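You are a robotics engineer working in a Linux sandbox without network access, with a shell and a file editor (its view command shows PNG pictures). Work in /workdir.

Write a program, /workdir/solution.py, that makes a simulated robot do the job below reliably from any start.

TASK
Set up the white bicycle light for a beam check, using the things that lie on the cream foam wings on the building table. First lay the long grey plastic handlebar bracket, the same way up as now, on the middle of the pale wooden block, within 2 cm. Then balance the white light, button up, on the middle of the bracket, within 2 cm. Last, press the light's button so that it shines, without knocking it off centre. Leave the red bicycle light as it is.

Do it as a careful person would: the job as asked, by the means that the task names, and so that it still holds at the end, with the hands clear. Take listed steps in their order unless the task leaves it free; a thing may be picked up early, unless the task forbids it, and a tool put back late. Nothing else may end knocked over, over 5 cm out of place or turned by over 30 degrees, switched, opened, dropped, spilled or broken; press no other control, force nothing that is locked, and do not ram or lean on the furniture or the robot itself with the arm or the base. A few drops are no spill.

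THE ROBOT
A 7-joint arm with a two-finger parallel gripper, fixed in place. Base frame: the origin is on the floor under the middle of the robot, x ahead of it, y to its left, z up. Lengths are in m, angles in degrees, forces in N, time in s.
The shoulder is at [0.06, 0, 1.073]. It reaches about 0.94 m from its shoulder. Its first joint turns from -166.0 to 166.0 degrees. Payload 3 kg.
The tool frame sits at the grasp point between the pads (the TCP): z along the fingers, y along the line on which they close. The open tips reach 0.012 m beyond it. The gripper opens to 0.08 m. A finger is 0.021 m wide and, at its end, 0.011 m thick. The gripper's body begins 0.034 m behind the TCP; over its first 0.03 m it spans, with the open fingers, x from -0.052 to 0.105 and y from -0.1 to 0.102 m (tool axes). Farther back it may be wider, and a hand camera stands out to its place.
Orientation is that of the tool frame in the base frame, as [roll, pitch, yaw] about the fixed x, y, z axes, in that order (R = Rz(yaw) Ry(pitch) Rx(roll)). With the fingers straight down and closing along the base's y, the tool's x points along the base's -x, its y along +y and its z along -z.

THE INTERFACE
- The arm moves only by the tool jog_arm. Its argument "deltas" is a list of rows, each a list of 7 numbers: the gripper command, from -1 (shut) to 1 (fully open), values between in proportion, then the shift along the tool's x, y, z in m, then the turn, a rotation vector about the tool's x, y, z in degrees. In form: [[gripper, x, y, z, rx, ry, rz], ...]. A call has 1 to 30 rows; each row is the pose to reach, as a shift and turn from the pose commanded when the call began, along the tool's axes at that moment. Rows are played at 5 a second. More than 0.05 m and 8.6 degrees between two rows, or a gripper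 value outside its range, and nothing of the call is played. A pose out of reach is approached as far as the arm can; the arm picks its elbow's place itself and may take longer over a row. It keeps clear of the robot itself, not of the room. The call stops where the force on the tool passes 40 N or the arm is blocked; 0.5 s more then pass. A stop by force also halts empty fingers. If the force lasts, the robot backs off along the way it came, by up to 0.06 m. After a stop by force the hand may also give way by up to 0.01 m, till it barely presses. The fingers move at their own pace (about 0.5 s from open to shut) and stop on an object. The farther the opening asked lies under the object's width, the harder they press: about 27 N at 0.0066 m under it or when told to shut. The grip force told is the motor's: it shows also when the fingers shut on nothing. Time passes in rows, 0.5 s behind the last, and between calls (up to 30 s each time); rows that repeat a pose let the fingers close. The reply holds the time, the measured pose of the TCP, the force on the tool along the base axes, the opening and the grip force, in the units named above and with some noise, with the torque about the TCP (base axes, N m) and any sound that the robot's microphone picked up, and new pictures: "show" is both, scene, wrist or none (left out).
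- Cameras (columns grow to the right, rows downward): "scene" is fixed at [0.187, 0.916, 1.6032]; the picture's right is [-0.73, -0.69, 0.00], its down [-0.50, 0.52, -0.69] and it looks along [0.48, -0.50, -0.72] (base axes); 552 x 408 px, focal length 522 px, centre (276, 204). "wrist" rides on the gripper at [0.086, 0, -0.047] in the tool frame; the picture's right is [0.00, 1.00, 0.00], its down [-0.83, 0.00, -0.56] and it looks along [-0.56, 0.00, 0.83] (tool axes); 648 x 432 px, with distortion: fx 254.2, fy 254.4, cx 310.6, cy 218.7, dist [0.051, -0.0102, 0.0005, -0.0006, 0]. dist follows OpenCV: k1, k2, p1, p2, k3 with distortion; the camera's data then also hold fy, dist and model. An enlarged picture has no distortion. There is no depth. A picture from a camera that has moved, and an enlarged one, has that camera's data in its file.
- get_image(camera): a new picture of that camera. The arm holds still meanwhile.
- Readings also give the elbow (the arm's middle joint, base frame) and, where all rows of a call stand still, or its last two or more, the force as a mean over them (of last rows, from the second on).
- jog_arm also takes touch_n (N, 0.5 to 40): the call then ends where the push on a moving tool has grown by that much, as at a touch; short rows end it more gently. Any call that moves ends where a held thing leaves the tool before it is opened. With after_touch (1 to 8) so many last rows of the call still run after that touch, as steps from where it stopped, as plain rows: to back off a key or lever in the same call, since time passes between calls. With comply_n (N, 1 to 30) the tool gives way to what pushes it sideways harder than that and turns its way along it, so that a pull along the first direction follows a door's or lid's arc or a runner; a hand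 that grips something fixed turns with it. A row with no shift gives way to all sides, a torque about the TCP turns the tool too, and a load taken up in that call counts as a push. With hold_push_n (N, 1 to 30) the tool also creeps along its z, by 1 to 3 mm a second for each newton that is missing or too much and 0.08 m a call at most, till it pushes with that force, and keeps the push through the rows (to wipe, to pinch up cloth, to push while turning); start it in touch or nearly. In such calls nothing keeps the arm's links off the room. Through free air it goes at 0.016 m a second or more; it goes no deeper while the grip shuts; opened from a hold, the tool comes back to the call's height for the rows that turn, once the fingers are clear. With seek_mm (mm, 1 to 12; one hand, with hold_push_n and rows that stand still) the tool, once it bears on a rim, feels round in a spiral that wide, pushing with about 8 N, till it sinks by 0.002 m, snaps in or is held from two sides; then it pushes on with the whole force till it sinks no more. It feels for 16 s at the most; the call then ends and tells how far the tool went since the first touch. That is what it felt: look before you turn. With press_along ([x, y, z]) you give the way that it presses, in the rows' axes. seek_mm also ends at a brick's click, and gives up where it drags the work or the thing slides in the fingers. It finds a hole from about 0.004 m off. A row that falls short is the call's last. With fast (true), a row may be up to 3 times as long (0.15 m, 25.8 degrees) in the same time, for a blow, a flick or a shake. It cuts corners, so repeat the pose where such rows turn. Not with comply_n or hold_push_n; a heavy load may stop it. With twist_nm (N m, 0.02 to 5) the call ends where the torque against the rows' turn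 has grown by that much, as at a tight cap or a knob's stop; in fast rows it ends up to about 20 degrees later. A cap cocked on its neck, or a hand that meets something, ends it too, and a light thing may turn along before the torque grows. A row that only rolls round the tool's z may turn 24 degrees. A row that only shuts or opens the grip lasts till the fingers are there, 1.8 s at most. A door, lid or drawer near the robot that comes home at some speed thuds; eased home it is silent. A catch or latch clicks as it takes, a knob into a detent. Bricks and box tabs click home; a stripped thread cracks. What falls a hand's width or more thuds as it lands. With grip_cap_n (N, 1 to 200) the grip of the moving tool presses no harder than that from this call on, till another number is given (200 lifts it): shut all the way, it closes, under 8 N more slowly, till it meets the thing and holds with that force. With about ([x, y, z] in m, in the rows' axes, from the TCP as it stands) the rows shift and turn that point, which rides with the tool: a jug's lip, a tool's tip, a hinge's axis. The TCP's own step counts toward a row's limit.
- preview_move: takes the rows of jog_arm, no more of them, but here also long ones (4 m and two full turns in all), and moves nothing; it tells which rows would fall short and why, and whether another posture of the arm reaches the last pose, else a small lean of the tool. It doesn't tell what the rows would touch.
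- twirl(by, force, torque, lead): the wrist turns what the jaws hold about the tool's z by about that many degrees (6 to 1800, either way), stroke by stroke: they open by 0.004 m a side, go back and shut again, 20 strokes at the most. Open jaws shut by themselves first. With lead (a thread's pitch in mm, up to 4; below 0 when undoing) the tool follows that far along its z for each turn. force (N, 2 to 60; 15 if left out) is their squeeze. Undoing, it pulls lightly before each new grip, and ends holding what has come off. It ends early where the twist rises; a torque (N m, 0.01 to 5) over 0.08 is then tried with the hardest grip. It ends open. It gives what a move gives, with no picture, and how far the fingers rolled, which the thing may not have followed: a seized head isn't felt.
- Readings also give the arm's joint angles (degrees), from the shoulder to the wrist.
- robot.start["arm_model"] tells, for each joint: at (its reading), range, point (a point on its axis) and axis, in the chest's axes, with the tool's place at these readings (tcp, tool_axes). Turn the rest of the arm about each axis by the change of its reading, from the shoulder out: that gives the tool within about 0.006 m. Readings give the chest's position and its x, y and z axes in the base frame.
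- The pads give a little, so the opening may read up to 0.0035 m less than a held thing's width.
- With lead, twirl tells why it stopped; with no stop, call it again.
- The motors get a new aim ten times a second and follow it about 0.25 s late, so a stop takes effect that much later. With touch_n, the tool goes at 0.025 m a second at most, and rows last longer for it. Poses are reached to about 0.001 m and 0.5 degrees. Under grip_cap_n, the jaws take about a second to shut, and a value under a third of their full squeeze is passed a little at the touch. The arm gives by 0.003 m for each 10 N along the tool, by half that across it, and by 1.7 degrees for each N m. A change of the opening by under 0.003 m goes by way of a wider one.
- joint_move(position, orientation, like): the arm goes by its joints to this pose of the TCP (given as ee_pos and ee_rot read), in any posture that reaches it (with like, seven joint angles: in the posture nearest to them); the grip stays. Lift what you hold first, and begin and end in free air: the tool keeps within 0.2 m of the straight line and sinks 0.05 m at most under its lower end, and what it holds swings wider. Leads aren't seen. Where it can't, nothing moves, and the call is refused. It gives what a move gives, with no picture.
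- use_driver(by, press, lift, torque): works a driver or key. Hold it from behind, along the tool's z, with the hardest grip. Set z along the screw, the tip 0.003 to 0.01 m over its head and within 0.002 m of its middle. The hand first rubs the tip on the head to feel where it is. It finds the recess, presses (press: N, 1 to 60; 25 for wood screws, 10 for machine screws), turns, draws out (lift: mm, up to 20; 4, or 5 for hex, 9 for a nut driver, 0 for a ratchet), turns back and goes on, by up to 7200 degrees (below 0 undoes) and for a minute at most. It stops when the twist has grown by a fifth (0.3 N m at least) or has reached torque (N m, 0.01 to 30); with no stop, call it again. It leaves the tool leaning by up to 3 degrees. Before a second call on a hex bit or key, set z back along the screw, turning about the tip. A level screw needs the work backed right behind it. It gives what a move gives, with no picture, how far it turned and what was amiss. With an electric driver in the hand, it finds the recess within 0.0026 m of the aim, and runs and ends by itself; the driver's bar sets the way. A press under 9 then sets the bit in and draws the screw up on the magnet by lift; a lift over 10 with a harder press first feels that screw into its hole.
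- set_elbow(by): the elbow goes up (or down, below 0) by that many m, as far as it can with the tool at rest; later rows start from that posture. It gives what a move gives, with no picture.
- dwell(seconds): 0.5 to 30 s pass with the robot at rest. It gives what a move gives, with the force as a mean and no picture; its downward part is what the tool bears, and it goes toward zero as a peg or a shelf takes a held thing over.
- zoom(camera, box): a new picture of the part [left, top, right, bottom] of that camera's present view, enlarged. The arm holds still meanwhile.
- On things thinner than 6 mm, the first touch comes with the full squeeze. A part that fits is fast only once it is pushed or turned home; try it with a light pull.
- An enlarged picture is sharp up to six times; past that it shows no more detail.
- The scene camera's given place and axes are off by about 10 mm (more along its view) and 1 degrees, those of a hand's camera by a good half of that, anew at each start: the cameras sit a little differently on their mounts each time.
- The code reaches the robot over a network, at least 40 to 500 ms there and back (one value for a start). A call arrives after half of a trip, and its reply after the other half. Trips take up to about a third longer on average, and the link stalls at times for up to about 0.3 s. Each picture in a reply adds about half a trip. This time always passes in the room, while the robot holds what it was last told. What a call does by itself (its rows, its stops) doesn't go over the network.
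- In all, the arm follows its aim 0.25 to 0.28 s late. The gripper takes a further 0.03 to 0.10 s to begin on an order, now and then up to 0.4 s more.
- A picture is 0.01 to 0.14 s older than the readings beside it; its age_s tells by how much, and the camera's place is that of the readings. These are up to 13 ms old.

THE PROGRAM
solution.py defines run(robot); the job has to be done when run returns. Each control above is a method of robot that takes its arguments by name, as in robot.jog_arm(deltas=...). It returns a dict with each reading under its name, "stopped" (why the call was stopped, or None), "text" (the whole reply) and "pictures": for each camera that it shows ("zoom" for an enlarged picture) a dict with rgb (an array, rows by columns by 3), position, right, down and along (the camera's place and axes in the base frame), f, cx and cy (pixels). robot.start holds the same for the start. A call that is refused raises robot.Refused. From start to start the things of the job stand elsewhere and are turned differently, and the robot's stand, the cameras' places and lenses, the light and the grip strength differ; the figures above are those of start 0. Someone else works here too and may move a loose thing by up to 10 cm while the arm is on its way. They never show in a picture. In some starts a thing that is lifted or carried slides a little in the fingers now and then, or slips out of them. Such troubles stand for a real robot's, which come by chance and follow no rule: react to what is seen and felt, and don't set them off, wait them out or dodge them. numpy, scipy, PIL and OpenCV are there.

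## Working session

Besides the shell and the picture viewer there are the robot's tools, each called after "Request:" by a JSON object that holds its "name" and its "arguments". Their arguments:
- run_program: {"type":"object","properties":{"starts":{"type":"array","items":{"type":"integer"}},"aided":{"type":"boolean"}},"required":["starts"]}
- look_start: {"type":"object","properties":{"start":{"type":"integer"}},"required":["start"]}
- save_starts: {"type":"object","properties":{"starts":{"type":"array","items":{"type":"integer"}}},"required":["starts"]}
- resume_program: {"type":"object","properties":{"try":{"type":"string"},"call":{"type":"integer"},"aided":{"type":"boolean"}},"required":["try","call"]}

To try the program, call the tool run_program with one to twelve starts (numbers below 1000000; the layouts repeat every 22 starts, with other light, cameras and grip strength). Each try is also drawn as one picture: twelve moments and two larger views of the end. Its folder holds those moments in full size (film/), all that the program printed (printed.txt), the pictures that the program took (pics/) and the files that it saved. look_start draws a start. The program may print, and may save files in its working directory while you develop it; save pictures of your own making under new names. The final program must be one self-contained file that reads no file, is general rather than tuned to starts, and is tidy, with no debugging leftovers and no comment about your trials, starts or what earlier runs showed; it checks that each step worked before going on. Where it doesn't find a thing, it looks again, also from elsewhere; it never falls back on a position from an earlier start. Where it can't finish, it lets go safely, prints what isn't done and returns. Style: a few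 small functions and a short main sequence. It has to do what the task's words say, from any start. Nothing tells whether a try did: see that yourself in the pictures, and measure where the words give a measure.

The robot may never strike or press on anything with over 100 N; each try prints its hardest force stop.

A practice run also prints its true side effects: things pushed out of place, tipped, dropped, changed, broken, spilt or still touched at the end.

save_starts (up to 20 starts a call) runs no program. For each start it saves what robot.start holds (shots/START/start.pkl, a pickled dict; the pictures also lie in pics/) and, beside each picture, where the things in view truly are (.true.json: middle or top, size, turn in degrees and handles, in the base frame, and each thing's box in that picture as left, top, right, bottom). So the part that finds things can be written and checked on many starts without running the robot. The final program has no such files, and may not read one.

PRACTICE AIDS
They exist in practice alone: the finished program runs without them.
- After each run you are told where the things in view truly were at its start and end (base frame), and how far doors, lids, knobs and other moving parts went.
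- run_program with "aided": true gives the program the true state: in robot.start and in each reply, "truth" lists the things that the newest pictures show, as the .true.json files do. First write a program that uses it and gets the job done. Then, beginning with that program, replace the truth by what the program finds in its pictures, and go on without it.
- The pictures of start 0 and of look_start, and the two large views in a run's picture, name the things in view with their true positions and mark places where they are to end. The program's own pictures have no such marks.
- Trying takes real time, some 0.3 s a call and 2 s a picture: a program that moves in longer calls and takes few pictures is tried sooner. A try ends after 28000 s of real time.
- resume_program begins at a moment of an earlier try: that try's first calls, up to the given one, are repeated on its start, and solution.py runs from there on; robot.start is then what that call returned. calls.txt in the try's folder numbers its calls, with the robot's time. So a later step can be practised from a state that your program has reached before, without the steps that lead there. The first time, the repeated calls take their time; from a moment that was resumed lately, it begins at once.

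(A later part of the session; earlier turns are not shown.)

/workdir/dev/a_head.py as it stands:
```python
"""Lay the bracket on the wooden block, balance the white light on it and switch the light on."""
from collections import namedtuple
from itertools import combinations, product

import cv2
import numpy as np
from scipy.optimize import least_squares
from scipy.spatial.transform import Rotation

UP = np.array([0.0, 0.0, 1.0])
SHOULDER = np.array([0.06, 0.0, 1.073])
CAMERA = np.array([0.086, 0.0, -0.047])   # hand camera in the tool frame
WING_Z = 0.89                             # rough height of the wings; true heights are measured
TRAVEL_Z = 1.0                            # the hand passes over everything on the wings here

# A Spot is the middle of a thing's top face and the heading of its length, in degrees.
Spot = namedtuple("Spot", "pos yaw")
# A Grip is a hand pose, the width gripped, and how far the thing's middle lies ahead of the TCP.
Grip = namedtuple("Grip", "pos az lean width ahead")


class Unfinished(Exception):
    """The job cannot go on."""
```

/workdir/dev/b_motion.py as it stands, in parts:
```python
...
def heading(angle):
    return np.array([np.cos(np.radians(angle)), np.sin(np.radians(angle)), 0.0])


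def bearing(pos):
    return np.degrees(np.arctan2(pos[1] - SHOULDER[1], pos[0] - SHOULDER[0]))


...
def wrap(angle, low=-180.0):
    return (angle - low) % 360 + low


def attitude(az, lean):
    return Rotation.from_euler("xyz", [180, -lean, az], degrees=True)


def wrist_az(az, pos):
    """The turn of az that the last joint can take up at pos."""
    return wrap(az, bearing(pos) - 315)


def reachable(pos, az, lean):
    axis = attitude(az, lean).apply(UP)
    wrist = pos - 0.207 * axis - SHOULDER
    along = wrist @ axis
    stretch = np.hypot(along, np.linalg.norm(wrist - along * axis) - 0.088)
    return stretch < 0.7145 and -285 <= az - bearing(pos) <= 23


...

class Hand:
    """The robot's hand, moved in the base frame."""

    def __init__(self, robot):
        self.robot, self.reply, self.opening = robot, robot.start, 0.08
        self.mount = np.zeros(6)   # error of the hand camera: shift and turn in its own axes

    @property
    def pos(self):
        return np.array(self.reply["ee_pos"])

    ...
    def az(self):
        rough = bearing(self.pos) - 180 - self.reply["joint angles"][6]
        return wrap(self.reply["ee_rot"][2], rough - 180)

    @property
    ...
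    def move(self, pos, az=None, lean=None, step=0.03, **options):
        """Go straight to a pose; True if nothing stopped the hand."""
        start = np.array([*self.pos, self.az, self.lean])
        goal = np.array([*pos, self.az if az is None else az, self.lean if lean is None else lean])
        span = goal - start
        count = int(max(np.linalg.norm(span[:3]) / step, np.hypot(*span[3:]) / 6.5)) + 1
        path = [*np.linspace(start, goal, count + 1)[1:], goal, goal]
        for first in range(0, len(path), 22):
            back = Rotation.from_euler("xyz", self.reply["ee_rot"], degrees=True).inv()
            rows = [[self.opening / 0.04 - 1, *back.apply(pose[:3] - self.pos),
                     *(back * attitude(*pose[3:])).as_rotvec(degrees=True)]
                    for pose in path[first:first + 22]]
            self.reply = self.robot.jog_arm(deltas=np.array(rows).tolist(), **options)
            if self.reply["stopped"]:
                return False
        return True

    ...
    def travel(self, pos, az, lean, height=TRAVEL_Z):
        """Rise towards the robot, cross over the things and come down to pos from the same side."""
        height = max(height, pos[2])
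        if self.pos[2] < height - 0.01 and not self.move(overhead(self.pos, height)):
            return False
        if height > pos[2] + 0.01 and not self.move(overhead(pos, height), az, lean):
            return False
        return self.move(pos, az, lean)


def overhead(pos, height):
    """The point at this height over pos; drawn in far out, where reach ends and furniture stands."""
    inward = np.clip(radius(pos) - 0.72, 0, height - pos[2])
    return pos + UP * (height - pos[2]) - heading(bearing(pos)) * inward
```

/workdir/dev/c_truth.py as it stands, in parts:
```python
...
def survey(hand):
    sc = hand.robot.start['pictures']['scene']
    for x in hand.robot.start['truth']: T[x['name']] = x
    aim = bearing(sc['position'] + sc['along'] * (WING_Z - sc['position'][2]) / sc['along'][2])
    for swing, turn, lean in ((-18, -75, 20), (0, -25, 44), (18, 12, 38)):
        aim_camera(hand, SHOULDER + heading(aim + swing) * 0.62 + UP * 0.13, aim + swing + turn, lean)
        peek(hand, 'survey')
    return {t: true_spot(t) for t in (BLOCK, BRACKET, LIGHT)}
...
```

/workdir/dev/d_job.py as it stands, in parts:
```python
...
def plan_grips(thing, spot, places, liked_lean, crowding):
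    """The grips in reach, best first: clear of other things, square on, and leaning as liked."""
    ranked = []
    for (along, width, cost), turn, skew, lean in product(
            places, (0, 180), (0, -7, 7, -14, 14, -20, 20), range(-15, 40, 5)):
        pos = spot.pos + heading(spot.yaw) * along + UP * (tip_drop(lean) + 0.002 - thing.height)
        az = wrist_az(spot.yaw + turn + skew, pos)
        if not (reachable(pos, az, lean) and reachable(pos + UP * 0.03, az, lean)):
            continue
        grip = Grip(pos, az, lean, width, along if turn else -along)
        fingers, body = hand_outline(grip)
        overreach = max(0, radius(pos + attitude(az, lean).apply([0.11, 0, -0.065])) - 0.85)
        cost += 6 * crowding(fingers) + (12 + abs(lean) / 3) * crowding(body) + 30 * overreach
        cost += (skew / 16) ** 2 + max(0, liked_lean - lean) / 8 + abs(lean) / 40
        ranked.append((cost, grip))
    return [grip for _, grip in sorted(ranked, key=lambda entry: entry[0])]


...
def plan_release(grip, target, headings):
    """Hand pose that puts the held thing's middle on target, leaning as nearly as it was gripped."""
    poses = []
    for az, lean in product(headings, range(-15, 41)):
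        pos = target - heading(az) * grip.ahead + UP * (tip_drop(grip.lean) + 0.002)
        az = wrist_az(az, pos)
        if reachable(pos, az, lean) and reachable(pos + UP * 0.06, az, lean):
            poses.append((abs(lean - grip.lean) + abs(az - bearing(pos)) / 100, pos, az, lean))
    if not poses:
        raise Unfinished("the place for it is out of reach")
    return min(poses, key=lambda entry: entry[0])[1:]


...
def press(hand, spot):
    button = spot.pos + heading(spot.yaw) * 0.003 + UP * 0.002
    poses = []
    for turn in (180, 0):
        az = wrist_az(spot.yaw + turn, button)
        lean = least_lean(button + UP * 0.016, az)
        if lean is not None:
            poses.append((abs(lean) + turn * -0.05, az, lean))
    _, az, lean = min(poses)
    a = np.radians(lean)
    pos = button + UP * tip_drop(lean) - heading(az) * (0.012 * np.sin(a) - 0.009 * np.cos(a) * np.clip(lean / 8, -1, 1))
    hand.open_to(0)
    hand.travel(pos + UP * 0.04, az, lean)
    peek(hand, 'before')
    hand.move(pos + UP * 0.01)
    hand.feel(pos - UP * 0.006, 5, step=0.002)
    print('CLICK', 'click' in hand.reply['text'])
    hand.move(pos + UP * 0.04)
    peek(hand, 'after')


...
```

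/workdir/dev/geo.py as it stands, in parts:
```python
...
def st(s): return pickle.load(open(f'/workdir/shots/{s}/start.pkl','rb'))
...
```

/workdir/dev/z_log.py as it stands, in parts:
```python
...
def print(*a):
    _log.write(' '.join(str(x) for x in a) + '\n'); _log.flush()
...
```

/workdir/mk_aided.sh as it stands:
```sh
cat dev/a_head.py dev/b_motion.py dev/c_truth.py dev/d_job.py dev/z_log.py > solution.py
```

```bash
cd /workdir; python3 - <<'E'
import re
s=open('dev/b_motion.py').read()
a=s.index('def wrist_az'); b=s.index('def reachable')
s=s[:a]+s[b:]
s=s.replace("return stretch < 0.7145 and -285 <= az - bearing(pos) <= 23","return stretch < 0.7145 and not 22 < wrap(az - bearing(pos)) < 80")
s=s.replace('''def reachable(pos, az, lean):
''','''def reachable(pos, az, lean):
    """Whether the arm is long enough for this pose and its last joint turns far enough."""
''')
s=s.replace('''class Hand:''','''def posture(model, pos, az, lean):
    """Joint angles for a pose, with the elbow up and every joint off its stops."""
    joints = list(zip(np.array(model["point"]) + UP * SHOULDER[2], np.array(model["axis"])))
    tool = Rotation.from_matrix(np.transpose(model["tool_axes"]))

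    def miss(angles):
        tcp, turn = np.array(model["tcp"]) + UP * SHOULDER[2], tool
        for (point, axis), change in list(zip(joints, angles - model["at"]))[::-1]:
            step = Rotation.from_rotvec(axis * change, degrees=True)
            tcp, turn = point + step.apply(tcp - point), step * turn
        twist = (turn * attitude(az, lean).inv()).as_rotvec(degrees=True)
        return [*(tcp - pos) * 1000, *twist, angles[2] / 100]

    low, high = np.transpose(model["range"]) + [[4], [-4]]
    low[3] = 27
    seed = [bearing(pos), 25, 0, 95, 0, 60 - lean, wrap(bearing(pos) - az - 180, -230)]
    return least_squares(miss, np.clip(seed, low + 1, high - 1), bounds=(low, high), max_nfev=40).x


class Hand:''')
s=s.replace('''        rough = bearing(self.pos) - 180 - self.reply["joint angles"][6]
        return wrap(self.reply["ee_rot"][2], rough - 180)
''','''        return self.reply["ee_rot"][2]
''')
s=s.replace('''        goal = np.array([*pos, self.az if az is None else az, self.lean if lean is None else lean])
''','''        az = self.az if az is None else wrap(az, self.az - 180)
        goal = np.array([*pos, az, self.lean if lean is None else lean])
''')
s=s.replace('''            self.reply = self.robot.jog_arm(deltas=np.array(rows).tolist(), **options)
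''','''            self.reply = self.robot.jog_arm(deltas=np.array(rows).tolist(), **options)
''')
s=s.replace('''        if height > pos[2] + 0.01 and not self.move(overhead(pos, height), az, lean):
            return False
        return self.move(pos, az, lean)
''','''        over = overhead(pos, height)
        like = posture(self.robot.start["arm_model"], over, az, lean)
        self.reply = self.robot.joint_move(position=over.tolist(), like=like.tolist(),
                                           orientation=[180, float(-lean), float(wrap(az))])
        return not self.reply["stopped"] and self.move(pos, az, lean)
''')
open('dev/b_motion.py','w').write(s)
s=open('dev/d_job.py').read()
s=s.replace("az = wrist_az(spot.yaw + turn + skew, pos)","az = spot.yaw + turn + skew").replace("        az = wrist_az(az, pos)\n","").replace("az = wrist_az(spot.yaw + turn, button)","az = spot.yaw + turn").replace("abs(az - bearing(pos)) / 100","abs(wrap(az - bearing(pos))) / 100")
open('dev/d_job.py','w').write(s)
E
sed -i 's/(18, 12, 38)/(18, 0, 38)/' dev/c_truth.py; sh mk_aided.sh; cat > dev/t.py <<'E'
import sys,time; sys.path.insert(0,'..')
from geo import *
exec(open('a_head.py').read()+open('b_motion.py').read())
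m=st(0)['arm_model']
def fk(q):
    tcp=np.array(m['tcp'])+UP*1.073; T=Rotation.from_matrix(np.transpose(m['tool_axes']))
    for i in range(6,-1,-1):
        s=Rotation.from_rotvec(np.array(m['axis'][i])*(q[i]-m['at'][i]),degrees=True); p=np.array(m['point'][i])+UP*1.073; tcp=p+s.apply(tcp-p); T=s*T
    return tcp,T
P=lambda b,r,z: SHOULDER*[1,1,0]+heading(b)*r+UP*z
cases=[(P(57,.51,1.0),-37,12),(P(35,.57,1.0),-16,25),(P(43,.55,1.0),47,29),(P(45,.7,1.0),-118,0),(P(54,.82,1.0),74,35),(P(60,.72,1),80,20),(P(33,.86,1.01),30,25),(P(33,.72,1.01),-150,0),(P(50,.45,.98),50,34),(P(40,.6,1.0),125,0),(P(33,.72,1.01),30,0)]
Q=[]
for c in cases:
    t=time.time(); q=posture(m,*c); Q.append(q); p,T=fk(q); print(q.round(),(1e3*(p-c[0])).round(),round(time.time()-t,2))
for i,j in ((0,6),(1,6),(2,6),(3,10),(3,7),(8,4),(4,6),(9,10),(2,7),(6,8)):
    z=[fk(Q[i]+(Q[j]-Q[i])*t)[0][2] for t in np.linspace(0,1,7)]; print(i,j,np.round(z,3))
E
cd dev; python3 t.py
```

```text
[ 60.  -1.  -0. 130. -15.  53. -73.] [ 0. -0. -0.] 0.08
[  38.    4.   -0.  129.  -35.   37. -100.] [ 0.  0. -0.] 0.11
[  44.   -2.    0.  144.   10.    9. -192.] [0. 0. 0.] 0.08
[ 45.  30.  -0.  86.   0.  64. -17.] [ 0. -0.  0.] 0.06
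[  36.   42.   22.   82.   -1.   25. -205.] [-0.  0.  0.] 0.08
[  50.   26.   10.  100.    5.   36. -205.] [-0.  0.  0.] 0.06
[  33.   53.   -0.   55.   -2.   48. -176.] [-0.  0.  0.] 0.13
[33. 34. -0. 78.  0. 67.  3.] [0. 0. 0.] 0.06
[  50.  -14.   -0.  165.    0.   -5. -180.] [-0.  0.  0.] 0.18
[ 40.  13.  -0. 112.   0.  55.  95.] [ 0. -0.  0.] 0.07
[  33.   34.   -0.   78.    0.   67. -177.] [0. 0. 0.] 0.06
0 6 [1.    1.013 1.021 1.023 1.022 1.017 1.01 ]
1 6 [1.    1.012 1.019 1.022 1.021 1.017 1.01 ]
2 6 [1.    1.014 1.023 1.026 1.025 1.019 1.01 ]
3 10 [1.    1.002 1.003 1.005 1.007 1.008 1.01 ]
3 7 [1.    1.002 1.003 1.005 1.007 1.008 1.01 ]
8 4 [0.98  0.994 1.001 1.004 1.004 1.002 1.   ]
4 6 [1.    0.997 0.996 0.996 0.999 1.003 1.01 ]
9 10 [1.    1.004 1.007 1.009 1.01  1.01  1.01 ]
2 7 [1.    1.003 1.006 1.008 1.009 1.01  1.01 ]
6 8 [1.01  1.021 1.027 1.026 1.018 1.003 0.98 ]
```

```bash
cd /workdir && ls && cat dev/a_head.py && cat dev/b_motion.py
```

```text
dev
f.sh
m.py
mk_aided.sh
mont.py
pics
runs
shots
solution.py
start0
tab.py
tab2.py
v
"""Lay the bracket on the wooden block, balance the white light on it and switch the light on."""
from collections import namedtuple
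from itertools import combinations, product

import cv2
import numpy as np
from scipy.optimize import least_squares
from scipy.spatial.transform import Rotation

UP = np.array([0.0, 0.0, 1.0])
SHOULDER = np.array([0.06, 0.0, 1.073])
CAMERA = np.array([0.086, 0.0, -0.047])   # hand camera in the tool frame
WING_Z = 0.89                             # rough height of the wings; true heights are measured
TRAVEL_Z = 1.0                            # the hand passes over everything on the wings here

# A Spot is the middle of a thing's top face and the heading of its length, in degrees.
Spot = namedtuple("Spot", "pos yaw")
# A Grip is a hand pose, the width gripped, and how far the thing's middle lies ahead of the TCP.
Grip = namedtuple("Grip", "pos az lean width ahead")


class Unfinished(Exception):
    """The job cannot go on."""


# ---------------------------------------------------------------- arm
# An attitude of the hand is (az, lean): the heading of its camera side, and how far the fingers
# point that way from straight down. The fingers always close along a level line.

def heading(angle):
    return np.array([np.cos(np.radians(angle)), np.sin(np.radians(angle)), 0.0])


def bearing(pos):
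    return np.degrees(np.arctan2(pos[1] - SHOULDER[1], pos[0] - SHOULDER[0]))


def radius(pos):
    return np.hypot(*(pos - SHOULDER)[:2])


def level_gap(a, b):
    return np.hypot(*(a - b)[:2])


def wrap(angle, low=-180.0):
    return (angle - low) % 360 + low


def attitude(az, lean):
    return Rotation.from_euler("xyz", [180, -lean, az], degrees=True)


def reachable(pos, az, lean):
    """Whether the arm is long enough for this pose and its last joint turns far enough."""
    axis = attitude(az, lean).apply(UP)
    wrist = pos - 0.207 * axis - SHOULDER
    along = wrist @ axis
    stretch = np.hypot(along, np.linalg.norm(wrist - along * axis) - 0.088)
    return stretch < 0.7145 and not 22 < wrap(az - bearing(pos)) < 80


def tip_drop(lean):
    """How far the fingertips reach below the TCP."""
    return 0.013 * np.cos(np.radians(lean)) + 0.0105 * abs(np.sin(np.radians(lean)))


def posture(model, pos, az, lean):
    """Joint angles for a pose, with the elbow up and every joint off its stops."""
    joints = list(zip(np.array(model["point"]) + UP * SHOULDER[2], np.array(model["axis"])))
    tool = Rotation.from_matrix(np.transpose(model["tool_axes"]))

    def miss(angles):
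        tcp, turn = np.array(model["tcp"]) + UP * SHOULDER[2], tool
        for (point, axis), change in list(zip(joints, angles - model["at"]))[::-1]:
            step = Rotation.from_rotvec(axis * change, degrees=True)
            tcp, turn = point + step.apply(tcp - point), step * turn
        twist = (turn * attitude(az, lean).inv()).as_rotvec(degrees=True)
        return [*(tcp - pos) * 1000, *twist, angles[2] / 100]

    low, high = np.transpose(model["range"]) + [[4], [-4]]
    low[3] = 27
    seed = [bearing(pos), 25, 0, 95, 0, 60 - lean, wrap(bearing(pos) - az - 180, -230)]
    return least_squares(miss, np.clip(seed, low + 1, high - 1), bounds=(low, high), max_nfev=40).x


class Hand:
    """The robot's hand, moved in the base frame."""

    def __init__(self, robot):
        self.robot, self.reply, self.opening = robot, robot.start, 0.08
        self.mount = np.zeros(6)   # error of the hand camera: shift and turn in its own axes

    @property
    def pos(self):
        return np.array(self.reply["ee_pos"])

    @property
    def az(self):
        return self.reply["ee_rot"][2]

    @property
    def lean(self):
        return -self.reply["ee_rot"][1]

    @property
    def width(self):
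        return self.reply["grip_width"]

    def move(self, pos, az=None, lean=None, step=0.03, **options):
        """Go straight to a pose; True if nothing stopped the hand."""
        start = np.array([*self.pos, self.az, self.lean])
        az = self.az if az is None else wrap(az, self.az - 180)
        goal = np.array([*pos, az, self.lean if lean is None else lean])
        span = goal - start
        count = int(max(np.linalg.norm(span[:3]) / step, np.hypot(*span[3:]) / 6.5)) + 1
        path = [*np.linspace(start, goal, count + 1)[1:], goal, goal]
        for first in range(0, len(path), 22):
            back = Rotation.from_euler("xyz", self.reply["ee_rot"], degrees=True).inv()
            rows = [[self.opening / 0.04 - 1, *back.apply(pose[:3] - self.pos),
                     *(back * attitude(*pose[3:])).as_rotvec(degrees=True)]
                    for pose in path[first:first + 22]]
            self.reply = self.robot.jog_arm(deltas=np.array(rows).tolist(), **options)
            if self.reply["stopped"]:
                return False
        return True

    def feel(self, pos, force=4.0, step=0.005):
        """Go slowly to pos; True if the hand got there without touching anything."""
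        return self.move(pos, step=step, touch_n=force)

    def open_to(self, opening):
        self.opening = opening
        self.reply = self.robot.jog_arm(deltas=[[opening / 0.04 - 1, 0, 0, 0, 0, 0, 0]] * 3)

    def travel(self, pos, az, lean, height=TRAVEL_Z):
        """Rise towards the robot, cross over the things and come down to pos from the same side."""
        height = max(height, pos[2])
        if self.pos[2] < height - 0.01 and not self.move(overhead(self.pos, height)):
            return False
        over = overhead(pos, height)
        like = posture(self.robot.start["arm_model"], over, az, lean)
        self.reply = self.robot.joint_move(position=over.tolist(), like=like.tolist(),
                                           orientation=[180, float(-lean), float(wrap(az))])
        return not self.reply["stopped"] and self.move(pos, az, lean)


def overhead(pos, height):
    """The point at this height over pos; drawn in far out, where reach ends and furniture stands."""
    inward = np.clip(radius(pos) - 0.72, 0, height - pos[2])
    return pos + UP * (height - pos[2]) - heading(bearing(pos)) * inward
```

```bash
cd /workdir && cat dev/c_truth.py && cat dev/d_job.py && cat dev/z_log.py && cat f.sh m.py mk_aided.sh && cat dev/geo.py
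```

```text
import pickle
Thing = namedtuple("Thing", "name length height hang grips ends")
BLOCK = Thing("spruce block", 0.16, 0.018, 0, (), ())
BRACKET = Thing("handlebar bracket", 0.085, 0.022, 0.045, ((0.007, 0.028, 0), (-0.0245, 0.036, 1.5)), ((0.036, 0.032, 0), (-0.0245, 0.036, 0)))
LIGHT = Thing("white bicycle light", 0.05, 0.017, 0.068, ((0, 0.03, 0), (-0.007, 0.03, 0.5), (0.007, 0.03, 0.5)), ())
T = {}; DATA = []
def peek(hand, tag, camera='wrist'):
    r = hand.robot.get_image(camera=camera)
    for x in r['truth']: T[x['name']] = x
    DATA.append(dict(tag=tag, pic=r['pictures'][camera], truth=r['truth'], ee_pos=hand.pos, ee_rot=hand.reply['ee_rot'], width=hand.width))
    pickle.dump(DATA, open('data.pkl', 'wb'))
    return {x['name']: x for x in r['truth']}
def true_spot(thing):
    t = T[thing.name]; print('   TRUE', thing.name, t['centre'], t['yaw'], t['tilt'])
    return Spot(np.array(t['centre']) + UP * thing.height / 2, t['yaw'])
def aim_camera(hand, eye, az, lean):
    hand.travel(eye - attitude(az, lean).apply(CAMERA), az, lean)
def survey(hand):
    sc = hand.robot.start['pictures']['scene']
    for x in hand.robot.start['truth']: T[x['name']] = x
    aim = bearing(sc['position'] + sc['along'] * (WING_Z - sc['position'][2]) / sc['along'][2])
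    for swing, turn, lean in ((-18, -75, 20), (0, -25, 44), (18, 0, 38)):
        aim_camera(hand, SHOULDER + heading(aim + swing) * 0.62 + UP * 0.13, aim + swing + turn, lean)
        peek(hand, 'survey')
    return {t: true_spot(t) for t in (BLOCK, BRACKET, LIGHT)}
def find(hand, thing, guess):
    for _ in range(3):
        b = bearing(guess.pos)
        eye = SHOULDER + heading(b) * min(radius(guess.pos) - 0.015, 0.885); eye[2] = guess.pos[2] + (0.2 if thing is BLOCK else 0.16)
        aim_camera(hand, eye, b, 34); peek(hand, 'over ' + thing.name)
        spot = true_spot(thing)
        if level_gap(spot.pos, guess.pos) < 0.03: return spot
        guess = spot
    return spot
def still_there(hand, thing, spot):
    peek(hand, 'check ' + thing.name)
    return level_gap(true_spot(thing).pos, spot.pos) < 0.004
def crowding_map(hand, thing, spot):
    boxes = [x for d in DATA[:3] for x in d['truth'] if 'battery pack' in x['name']] + [T[n] for n in ('red bicycle light', 'handlebar bracket') if n in T and n != thing.name]
    def crowding(P):
        hit = np.zeros(len(P), bool)
        for x in boxes:
            d = P - x['centre']; hit |= (abs(d @ heading(x['yaw'])) < x['size'][0] / 2 + .003) & (abs(d @ heading(x['yaw'] + 90)) < x['size'][1] / 2 + .003)
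        return hit.mean()
    return crowding

# ---------------------------------------------------------------- handling

def least_lean(pos, az):
    """The smallest lean at which the hand reaches pos and the air over it, or None."""
    leans = sorted(range(-16, 41, 2), key=abs)
    return next((lean for lean in leans if reachable(pos, az, lean)
                 and reachable(pos + UP * 0.03, az, lean)), None)


def hand_outline(grip):
    """Level points under the fingers, and under the low parts of the hand's body."""
    ahead, side, sine = heading(grip.az), heading(grip.az + 90), np.sin(np.radians(grip.lean))
    fingers = [(x, s * (grip.width / 2 + y))
               for x, y, s in product((-0.01, 0, 0.01), (0.012, 0.022), (-1, 1))]
    body = list(product(np.array([-0.025, 0, 0.025]) - 0.04 * sine,
                        (-0.1, -0.08, -0.06, -0.04, 0.04, 0.06, 0.08, 0.1)))
    if abs(grip.lean) > 12:
        body += product((-0.055, -0.07) if grip.lean > 0 else (0.1, 0.12), (-0.015, 0, 0.015))
    return [grip.pos + np.array(points) @ [ahead, side] for points in (fingers, body)]


def plan_grips(thing, spot, places, liked_lean, crowding):
    """The grips in reach, best first: clear of other things, square on, and leaning as liked."""
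    ranked = []
    for (along, width, cost), turn, skew, lean in product(
            places, (0, 180), (0, -7, 7, -14, 14, -20, 20), range(-15, 40, 5)):
        pos = spot.pos + heading(spot.yaw) * along + UP * (tip_drop(lean) + 0.002 - thing.height)
        az = spot.yaw + turn + skew
        if not (reachable(pos, az, lean) and reachable(pos + UP * 0.03, az, lean)):
            continue
        grip = Grip(pos, az, lean, width, along if turn else -along)
        fingers, body = hand_outline(grip)
        overreach = max(0, radius(pos + attitude(az, lean).apply([0.11, 0, -0.065])) - 0.85)
        cost += 6 * crowding(fingers) + (12 + abs(lean) / 3) * crowding(body) + 30 * overreach
        cost += (skew / 16) ** 2 + max(0, liked_lean - lean) / 8 + abs(lean) / 40
        ranked.append((cost, grip))
    return [grip for _, grip in sorted(ranked, key=lambda entry: entry[0])]


def take(hand, thing, spot, grip):
    """Close the fingers on the thing; False if it has moved, is out of reach or is not held."""
    hand.open_to(grip.width + 0.022)
    hand.travel(overhead(grip.pos, grip.pos[2] + 0.05), grip.az, grip.lean)
    if not still_there(hand, thing, spot):
        return False
    if hand.feel(grip.pos + UP * 0.028, step=0.02):
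        hand.feel(grip.pos)
    if np.linalg.norm(hand.pos - grip.pos) < 0.006:
        hand.open_to(0)
        if abs(hand.width - grip.width) < 0.005:
            return True
    let_go(hand, grip.width)
    return False


def let_go(hand, width):
    hand.open_to(width + 0.018)
    hand.move(hand.pos + UP * 0.03, step=0.015)


def lower(hand, pos, slack):
    """Lower the held thing until it rests, with the TCP no more than slack over pos."""
    for force in (2.5, 3.5, 5.0):
        touched = not hand.feel(pos - UP * 0.008, force, step=0.004)
        if hand.width < 0.01 or not touched:
            return False
        if hand.pos[2] < pos[2] + slack:
            return True
    return False


def plan_release(grip, target, headings):
    """Hand pose that puts the held thing's middle on target, leaning as nearly as it was gripped."""
    poses = []
    for az, lean in product(headings, range(-15, 41)):
        pos = target - heading(az) * grip.ahead + UP * (tip_drop(grip.lean) + 0.002)
        if reachable(pos, az, lean) and reachable(pos + UP * 0.06, az, lean):
            poses.append((abs(lean - grip.lean) + abs(wrap(az - bearing(pos))) / 100, pos, az, lean))
    if not poses:
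        raise Unfinished("the place for it is out of reach")
    return min(poses, key=lambda entry: entry[0])[1:]


def put(hand, thing, grip, base, base_spot):
    """Carry the held thing to the middle of base and set it down; False if it was lost."""
    for _ in range(4):
        headings = [base_spot.yaw, base_spot.yaw + 180] if base is BRACKET else [bearing(base_spot.pos) - 5]
        pos, az, lean = plan_release(grip, base_spot.pos, headings)
        if not hand.travel(pos + UP * thing.hang, az, lean, pos[2] + thing.hang) and hand.width < 0.01:
            return False
        if still_there(hand, base, base_spot):
            tilt = np.radians(abs(lean - grip.lean))
            if lower(hand, pos, 0.008 + thing.length / 2 * np.sin(tilt)):
                let_go(hand, grip.width)
                return True
        if hand.width < 0.01:
            return False
        base_spot = find(hand, base, base_spot)
    raise Unfinished(f"the {thing.name} could not be set down on the {base.name}")


def draw_in(hand, thing, spot, crowding):
    """Pull a thing that lies at the edge of reach nearer by one of its ends."""
    grips = plan_grips(thing, spot, thing.ends, 0, crowding)
    if not grips:
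        raise Unfinished(f"the {thing.name} is out of reach")
    grip = grips[0]
    if take(hand, thing, spot, grip):
        pull = np.clip(radius(spot.pos) - 0.84, 0.04, 0.09)
        start = hand.pos
        hand.move(start + UP * 0.008 - heading(bearing(start)) * pull, bearing(start) + 8, step=0.012)
        hand.feel(hand.pos - UP * 0.012, 2.5, step=0.003)
        let_go(hand, grip.width)


def stack(hand, thing, base, known):
    """Put the thing on the middle of base and see that it lies there."""
    for attempt in range(8):
        known[base] = base_spot = find(hand, base, known.get(base))
        known[thing] = spot = find(hand, thing, known.get(thing))
        gap, rise = level_gap(spot.pos, base_spot.pos), spot.pos[2] - base_spot.pos[2]
        if gap < (0.008 if attempt < 4 else 0.016) and abs(rise - thing.height) < 0.008:
            return
        crowding = crowding_map(hand, thing, spot)
        liked = least_lean(base_spot.pos + UP * 0.045, bearing(base_spot.pos)) or 0
        grips = plan_grips(thing, spot, thing.grips, liked, crowding)
        if not grips or (thing.ends and grips[0].lean > 30):
            draw_in(hand, thing, spot, crowding)
        elif take(hand, thing, spot, grips[0]) and put(hand, thing, grips[0], base, base_spot):
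            known[thing] = Spot(base_spot.pos + UP * thing.height, 0)
    raise Unfinished(f"the {thing.name} does not lie on the middle of the {base.name}")


def press(hand, spot):
    button = spot.pos + heading(spot.yaw) * 0.003 + UP * 0.002
    poses = []
    for turn in (180, 0):
        az = spot.yaw + turn
        lean = least_lean(button + UP * 0.016, az)
        if lean is not None:
            poses.append((abs(lean) + turn * -0.05, az, lean))
    _, az, lean = min(poses)
    a = np.radians(lean)
    pos = button + UP * tip_drop(lean) - heading(az) * (0.012 * np.sin(a) - 0.009 * np.cos(a) * np.clip(lean / 8, -1, 1))
    hand.open_to(0)
    hand.travel(pos + UP * 0.04, az, lean)
    peek(hand, 'before')
    hand.move(pos + UP * 0.01)
    hand.feel(pos - UP * 0.006, 5, step=0.002)
    print('CLICK', 'click' in hand.reply['text'])
    hand.move(pos + UP * 0.04)
    peek(hand, 'after')


def run(robot):
    hand = Hand(robot)
    try:
        known = survey(hand)
        stack(hand, BRACKET, BLOCK, known)
        stack(hand, LIGHT, BRACKET, known)
        press(hand, known[LIGHT])
        find(hand, LIGHT, known[LIGHT])
    except Unfinished as reason:
        print('NOT DONE', reason)

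_log = open('log.txt', 'w')
def print(*a):
    _log.write(' '.join(str(x) for x in a) + '\n'); _log.flush()
_move, _open = Hand.move, Hand.open_to
def move(s, pos, az=None, lean=None, step=0.03, **o):
    ok = _move(s, pos, az, lean, step, **o); r = s.reply
    print('%5.1f' % r['clock'], 'feel' if o else 'go', np.round(pos, 3), 'az', round(s.az), 'lean', round(s.lean), 'err', np.round((s.pos - pos) * 1e3).astype(int), 'w', r['grip_width'], np.round(r['joint angles']).astype(int)[[0, 2, 3, 6]], (r['stopped'] or '')[:60], r.get('heard', ''))
    return ok
def open_to(s, w):
    _open(s, w); print('open', round(w, 3), s.width, s.reply['grip_force'])
Hand.move, Hand.open_to = move, open_to
sed 's/stopped in row \([0-9]*\): the force on the tool changed.*got/TOUCH\1/; s/; the commanded pose is now the measured one//; s/handlebar //; s/white bicycle //; s/  */ /g' $1 | cut -c1-190
import sys,cv2,glob
from mont import mont
cols=int(sys.argv[1]); w=int(sys.argv[2]); ims=[]
for f in sys.argv[3:]:
    i=cv2.imread(f)[...,::-1].copy(); cv2.putText(i,f.split('/')[-1][:-4][:14],(5,22),0,.7,(255,0,0),2); ims.append(i)
mont(ims,cols,'v/m.png',w or None)
cat dev/a_head.py dev/b_motion.py dev/c_truth.py dev/d_job.py dev/z_log.py > solution.py
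import numpy as np,pickle,json,cv2,os
def st(s): return pickle.load(open(f'/workdir/shots/{s}/start.pkl','rb'))
def loadpic(f):
    p=json.load(open(f[:-4]+'.json')); p={k:(np.array(v) if isinstance(v,list) else v) for k,v in p.items()}
    p['rgb']=cv2.imread(f)[...,::-1].copy(); return p
def ray(p,u,v):
    d=p['along']+p['right']*(u-p['cx'])/p['f']+p['down']*(v-p['cy'])/p.get('fy',p['f']); return d/np.linalg.norm(d)
def onz(p,u,v,z):
    d=ray(p,u,v); return p['position']+d*(z-p['position'][2])/d[2]
def tri(L):
    A=np.zeros((3,3));b=np.zeros(3)
    for o,d in L: M=np.eye(3)-np.outer(d,d);A+=M;b+=M@o
    return np.linalg.solve(A,b)
def truth(s):
    T={}
    for c in ('scene','wrist'):
        for t in json.load(open(f'/workdir/shots/{s}/pics/000_{c}.true.json'))['things']: T.setdefault(t['name'],t)
    return T
def table_frame(s):
    """rotation angle and offset so that base = Rz(a) table + t, table = base frame of start 0"""
    for ss in (s,s%22,s%22+22):
        if not os.path.exists(f'/workdir/shots/{ss}'): continue
        for c in ('scene','wrist'):
            for t in json.load(open(f'/workdir/shots/{ss}/pics/000_{c}.true.json'))['things']:
                if t['name']=='blue battery pack' and t['size'][1]==0.106:
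                    a=np.radians(round((t['yaw']+96)/45)*45); R=np.array([[np.cos(a),-np.sin(a),0],[np.sin(a),np.cos(a),0],[0,0,1]])
                    return R,np.array(t['centre'])-R@[0.293,0.329,0.915]
    return np.eye(3),np.zeros(3)
def in_table(p,s):
    R,t=table_frame(s); q=dict(p); q['position']=R.T@(p['position']-t)
    for k in ('right','down','along'): q[k]=R.T@p[k]
    return q
```

Request:
{"name": "run_program", "arguments": {"starts": [12], "aided": true}}

```text
start 12: the program ran to its end; ended at 346 s after 213 calls; force stops 0; side effects: none; picture: runs/010_start12/film.png
truly, at the start (base frame, m): handlebar bracket middle [0.602, 0.751, 0.897], turned -90.0 degrees; spruce block middle [0.789, 0.417, 0.899], turned 179.0 degrees; white bicycle light middle [0.338, 0.427, 0.897], turned -37.0 degrees; white light button middle [0.34, 0.426, 0.907], slid to -0.0 (shut 0.0, open 0.001); blue battery pack middle [0.343, 0.329, 0.915], turned -96.0 degrees; rubber strap middle [0.379, 0.391, 0.894], turned to 0.2 degrees (shut -85.0, open 85.0); balance lead middle [0.252, 0.324, 0.911], turned to -0.1 degrees (shut -80.0, open 80.0); foam wing middle [0.339, 0.432, 0.884], turned -90.0 degrees; red battery lead middle [0.264, 0.345, 0.9], turned to -0.5 degrees (shut -70.0, open 70.0); black battery lead middle [0.267, 0.331, 0.898], turned to -0.3 degrees (shut -70.0, open 70.0); white battery pack middle [0.394, 0.489, 0.904], turned -88.0 degrees; red battery lead middle [0.199, 0.364, 0.925], turned to -0.0 degrees (shut -80.0, open 80.0); black battery lead middle [0.229, 0.366, 0.902], turned to 0.0 degrees (shut -80.0, open 80.0); black battery lead middle [0.313, 0.479, 0.892], turned to -0.4 degrees (shut -70.0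, open 70.0); red battery lead middle [0.309, 0.484, 0.893], turned to -0.6 degrees (shut -70.0, open 70.0); balance lead middle [0.277, 0.485, 0.9], turned to -0.9 degrees (shut -80.0, open 80.0)
truly, at the end (base frame, m): handlebar bracket middle [0.79, 0.418, 0.919], turned 24.0 degrees; spruce block middle [0.789, 0.417, 0.899], turned 179.0 degrees; white bicycle light middle [0.338, 0.427, 0.897], turned -37.0 degrees; white light button middle [0.34, 0.426, 0.907], slid to -0.0 (shut 0.0, open 0.001); black battery lead middle [0.313, 0.484, 0.891], turned to -0.4 degrees (shut -70.0, open 70.0); rubber strap middle [0.379, 0.391, 0.894], turned to 0.2 degrees (shut -85.0, open 85.0); red battery lead middle [0.309, 0.489, 0.893], turned to -1.0 degrees (shut -70.0, open 70.0); balance lead middle [0.278, 0.49, 0.898], turned to -2.5 degrees (shut -80.0, open 80.0); white battery pack middle [0.395, 0.494, 0.904], turned -88.0 degrees; foam wing middle [0.339, 0.432, 0.884], turned -90.0 degrees; black battery lead middle [0.259, 0.48, 0.89], turned to 0.2 degrees (shut -80.0, open 80.0); blue battery pack middle [0.343, 0.329, 0.915], turned -96.0 degrees; black battery lead middle [0.222, 0.439, 0.902], turned to 0.0 degrees (shut -80.0, open 80.0); red battery lead middle [0.264, 0.345, 0.9], turned to -0.6 degrees (shut -70.0, open 70.0); red battery lead middle [0.249, 0.498, 0.889], turned to 0.3 degrees (shut -80.0, open 80.0); red battery lead middle [0.214, 0.435, 0.896], turned to 0.0 degrees (shut -80.0, open 80.0)
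truly, parts that move: white light button slides from 0 (shut) to 1 (open) mm: -0 at the start, -0 to -0 on the way, -0 at the end; rubber strap turns from -85 (shut) to 85 (open) degrees: 0.2 at the start, 0.2 to 0.2 on the way, 0.2 at the end; balance lead turns from -80 (shut) to 80 (open) degrees: -0.1 at the start, -0.6 to -0.1 on the way, -0.6 at the end; red battery lead turns from -70 (shut) to 70 (open) degrees: -0.5 at the start, -0.6 to -0.5 on the way, -0.6 at the end; black battery lead turns from -70 (shut) to 70 (open) degrees: -0.3 at the start, -1.1 to -0.3 on the way, -1.1 at the end; red battery lead turns from -80 (shut) to 80 (open) degrees: -0 at the start, -0 to -0 on the way, -0 at the end; black battery lead turns from -80 (shut) to 80 (open) degrees: 0 at the start, 0 to 0 on the way, 0 at the end; black battery lead turns from -70 (shut) to 70 (open) degrees: -0.4 at the start, -0.4 to -0.4 on the way, -0.4 at the end
```

```bash
cd /workdir && sh f.sh runs/010_start12/log.txt | head -80
```

```text
 1.2 go [0.362 0.364 1.129] az 180 lean 0 err [-1 0 -1] w 0.0799 [ 48 2 126 50] 
 6.8 go [0.477 0.44 1.129] az -35 lean 20 err [0 0 0] w 0.0799 [ 50 2 102 -86] 
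 10.6 go [0.359 0.513 1.109] az 33 lean 44 err [ 0 0 -1] w 0.0799 [ 52 7 132 -110] 
 14.8 go [0.195 0.565 1.113] az 77 lean 38 err [0 0 0] w 0.0799 [ 76 0 137 -181] 
 TRUE spruce block [0.789, 0.417, 0.899] 179.0 3
 TRUE bracket [0.602, 0.751, 0.897] -90.0 3
 TRUE light [0.338, 0.427, 0.897] -37.0 3
 18.9 go [0.737 0.387 1.021] az 30 lean 34 err [-1 0 0] w 0.0799 [ 28 2 96 -179] 
 TRUE spruce block [0.789, 0.417, 0.899] 179.0 3
 22.1 go [0.552 0.681 0.981] az 54 lean 34 err [0 0 0] w 0.0799 [ 52 2 77 -178] 
 TRUE bracket [0.602, 0.751, 0.897] -90.0 3
open 0.054 0.0539 0.1
 25.2 go [0.54 0.665 1. ] az 54 lean 34 err [1 0 1] w 0.0539 [ 52 3 83 -179] 
 28.4 go [0.572 0.675 0.955] az 70 lean 35 err [-1 0 -1] w 0.0539 [ 36 22 74 -198] 
 TRUE bracket [0.602, 0.751, 0.897] -90.0 3
 32.0 feel [0.602 0.715 0.933] az 70 lean 35 err [ 0 -1 0] w 0.0539 [ 42 21 46 -199] 
 34.3 feel [0.602 0.715 0.905] az 70 lean 35 err [1 0 1] w 0.0539 [ 42 21 44 -200] 
open 0 0.0315 29.6
 38.5 go [0.551 0.646 0.913] az 61 lean 35 err [ 0 1 -1] w 0.0315 [ 40 14 87 -184] 
 40.0 feel [0.552 0.647 0.9 ] az 61 lean 35 err [0 0 8] w 0.0315 [ 40 14 87 -184] stopped in row 4: the force on the tool changed by as much a 
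open 0.05 0.0497 0.0
 43.2 go [0.552 0.647 0.939] az 61 lean 35 err [0 0 0] w 0.0497 [ 39 16 87 -184] 
 45.1 go [0.502 0.582 1.021] az 61 lean 35 err [0 0 2] w 0.0497 [ 31 23 108 -184] 
 49.3 go [0.737 0.387 1.021] az 30 lean 34 err [ 1 -2 0] w 0.0497 [ 26 4 95 -178] 
 TRUE spruce block [0.789, 0.417, 0.899] 179.0 3
 52.8 go [0.552 0.681 0.981] az 54 lean 34 err [ 0 0 -1] w 0.0497 [ 52 3 77 -178] 
 TRUE bracket [0.565, 0.685, 0.901] -108.0 3
 54.4 go [0.54 0.665 1. ] az 54 lean 34 err [-1 -1 0] w 0.0497 [ 53 1 84 -179] 
 57.0 go [0.529 0.637 0.985] az 54 lean 34 err [-1 0 -1] w 0.0497 [ 54 0 93 -180] 
 TRUE bracket [0.565, 0.685, 0.901] -108.0 3
open 0.054 0.0536 0.0
 60.4 go [0.52 0.625 1. ] az 54 lean 34 err [1 0 0] w 0.0536 [ 54 0 97 -180] 
 67.0 go [0.524 0.611 0.956] az -115 lean -5 err [0 0 0] w 0.0536 [ 52 0 71 -13] 
 TRUE bracket [0.565, 0.685, 0.901] -108.0 3
 70.5 feel [0.554 0.651 0.934] az -115 lean -5 err [-1 0 0] w 0.0536 [ 53 0 42 -13] 
 72.8 feel [0.554 0.651 0.906] az -115 lean -5 err [ 1 -1 1] w 0.0536 [ 52 0 44 -13] 
open 0 0.0314 30.5
 81.6 go [0.53 0.618 0.914] az 61 lean -5 err [0 0 1] w 0.0304 [ 43 23 46 -181] 
 82.9 feel [0.53 0.618 0.902] az 61 lean -5 err [0 0 9] w 0.0304 [ 43 23 46 -181] stopped in row 3: the force on the tool changed by as much a 
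open 0.05 0.0499 0.0
 86.1 go [0.53 0.618 0.942] az 61 lean -5 err [0 1 0] w 0.0499 [ 43 23 43 -182] 
 88.0 go [0.496 0.573 1.021] az 61 lean -5 err [2 1 0] w 0.0499 [ 35 27 68 -180] 
 91.6 go [0.737 0.387 1.021] az 30 lean 34 err [0 0 0] w 0.0499 [ 28 2 95 -178] 
 TRUE spruce block [0.789, 0.417, 0.899] 179.0 3
 96.3 go [0.529 0.637 0.985] az 53 lean 34 err [ 0 0 -1] w 0.0499 [ 52 2 93 -179] 
 TRUE bracket [0.51, 0.578, 0.902] 59.0 11
 97.9 go [0.52 0.624 1. ] az 53 lean 34 err [0 0 1] w 0.0499 [ 52 2 97 -179] 
100.9 go [0.473 0.531 0.986] az 52 lean 34 err [0 0 1] w 0.0499 [ 49 3 122 -178] 
 TRUE bracket [0.51, 0.578, 0.902] 59.0 11
open 0.05 0.0499 0.0
104.1 go [0.473 0.531 1. ] az 52 lean 34 err [ 1 -1 0] w 0.0499 [ 49 3 122 -177] 
107.3 go [0.502 0.569 0.958] az 59 lean 15 err [-1 -1 0] w 0.0499 [ 49 3 99 -188] 
 TRUE bracket [0.51, 0.578, 0.902] 59.0 11
109.9 feel [0.514 0.584 0.936] az 59 lean 15 err [-1 0 -1] w 0.0499 [ 51 1 94 -189] 
112.2 feel [0.514 0.584 0.908] az 59 lean 15 err [0 0 1] w 0.0499 [ 50 2 94 -188] 
open 0 0.0273 29.9
115.4 go [0.502 0.569 0.97 ] az 59 lean 15 err [ 1 -1 0] w 0.0273 [ 49 3 98 -188] 
119.5 go [0.795 0.42 0.97 ] az 25 lean 15 err [0 0 0] w 0.0273 [ 30 -1 42 -174] 
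 TRUE spruce block [0.789, 0.417, 0.899] 179.0 3
122.8 feel [0.795 0.42 0.917] az 25 lean 15 err [ 0 0 16] w 0.0275 [ 30 -1 45 -174] stopped in row 12: the force on the tool changed by as much 
124.1 feel [0.795 0.42 0.917] az 25 lean 15 err [ 0 0 16] w 0.0274 [ 30 0 45 -174] stopped in row 3: the force on the tool changed by as much a 
open 0.046 0.0465 0.1
127.4 go [0.796 0.42 0.963] az 25 lean 15 err [0 0 0] w 0.0465 [ 30 0 43 -174] 
129.1 go [0.745 0.391 1.021] az 25 lean 15 err [ 1 -1 -1] w 0.0465 [ 30 0 73 -174] 
132.1 go [0.737 0.387 1.021] az 30 lean 34 err [ 0 -1 0] w 0.0465 [ 27 3 96 -179] 
 TRUE spruce block [0.789, 0.417, 0.899] 179.0 3
134.7 go [0.737 0.387 1.003] az 30 lean 34 err [0 0 0] w 0.0465 [ 28 2 96 -178] 
 TRUE bracket [0.79, 0.418, 0.919] 24.0 3
137.2 go [0.738 0.388 1.003] az 30 lean 34 err [1 0 0] w 0.0465 [ 27 3 96 -178] 
 TRUE bracket [0.79, 0.418, 0.919] 24.0 3
141.8 go [0.305 0.377 0.978] az 57 lean 34 err [0 0 0] w 0.0465 [ 57 0 165 -179] 
 TRUE light [0.338, 0.427, 0.897] -37.0 3
open 0.052 0.0524 0.0
145.2 go [0.305 0.377 1. ] az 56 lean 34 err [0 1 0] w 0.0524 [ 56 1 165 -178] 
150.5 go [0.332 0.431 0.957] az -30 lean 35 err [1 1 1] w 0.0524 [ 57 11 130 -54] 
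 TRUE light [0.338, 0.427, 0.897] -37.0 3
152.8 feel [0.332 0.431 0.935] az -30 lean 35 err [0 0 0] w 0.0524 [ 56 11 130 -52] 
154.2 feel [0.332 0.431 0.907] az -30 lean 35 err [-1 0 20] w 0.0523 [ 56 11 130 -50] stopped in row 4: the force on the tool changed by as much a 
open 0.048 0.0481 0.1
157.4 go [0.332 0.431 0.957] az -30 lean 35 err [0 0 0] w 0.0481 [ 56 11 130 -54] 
```

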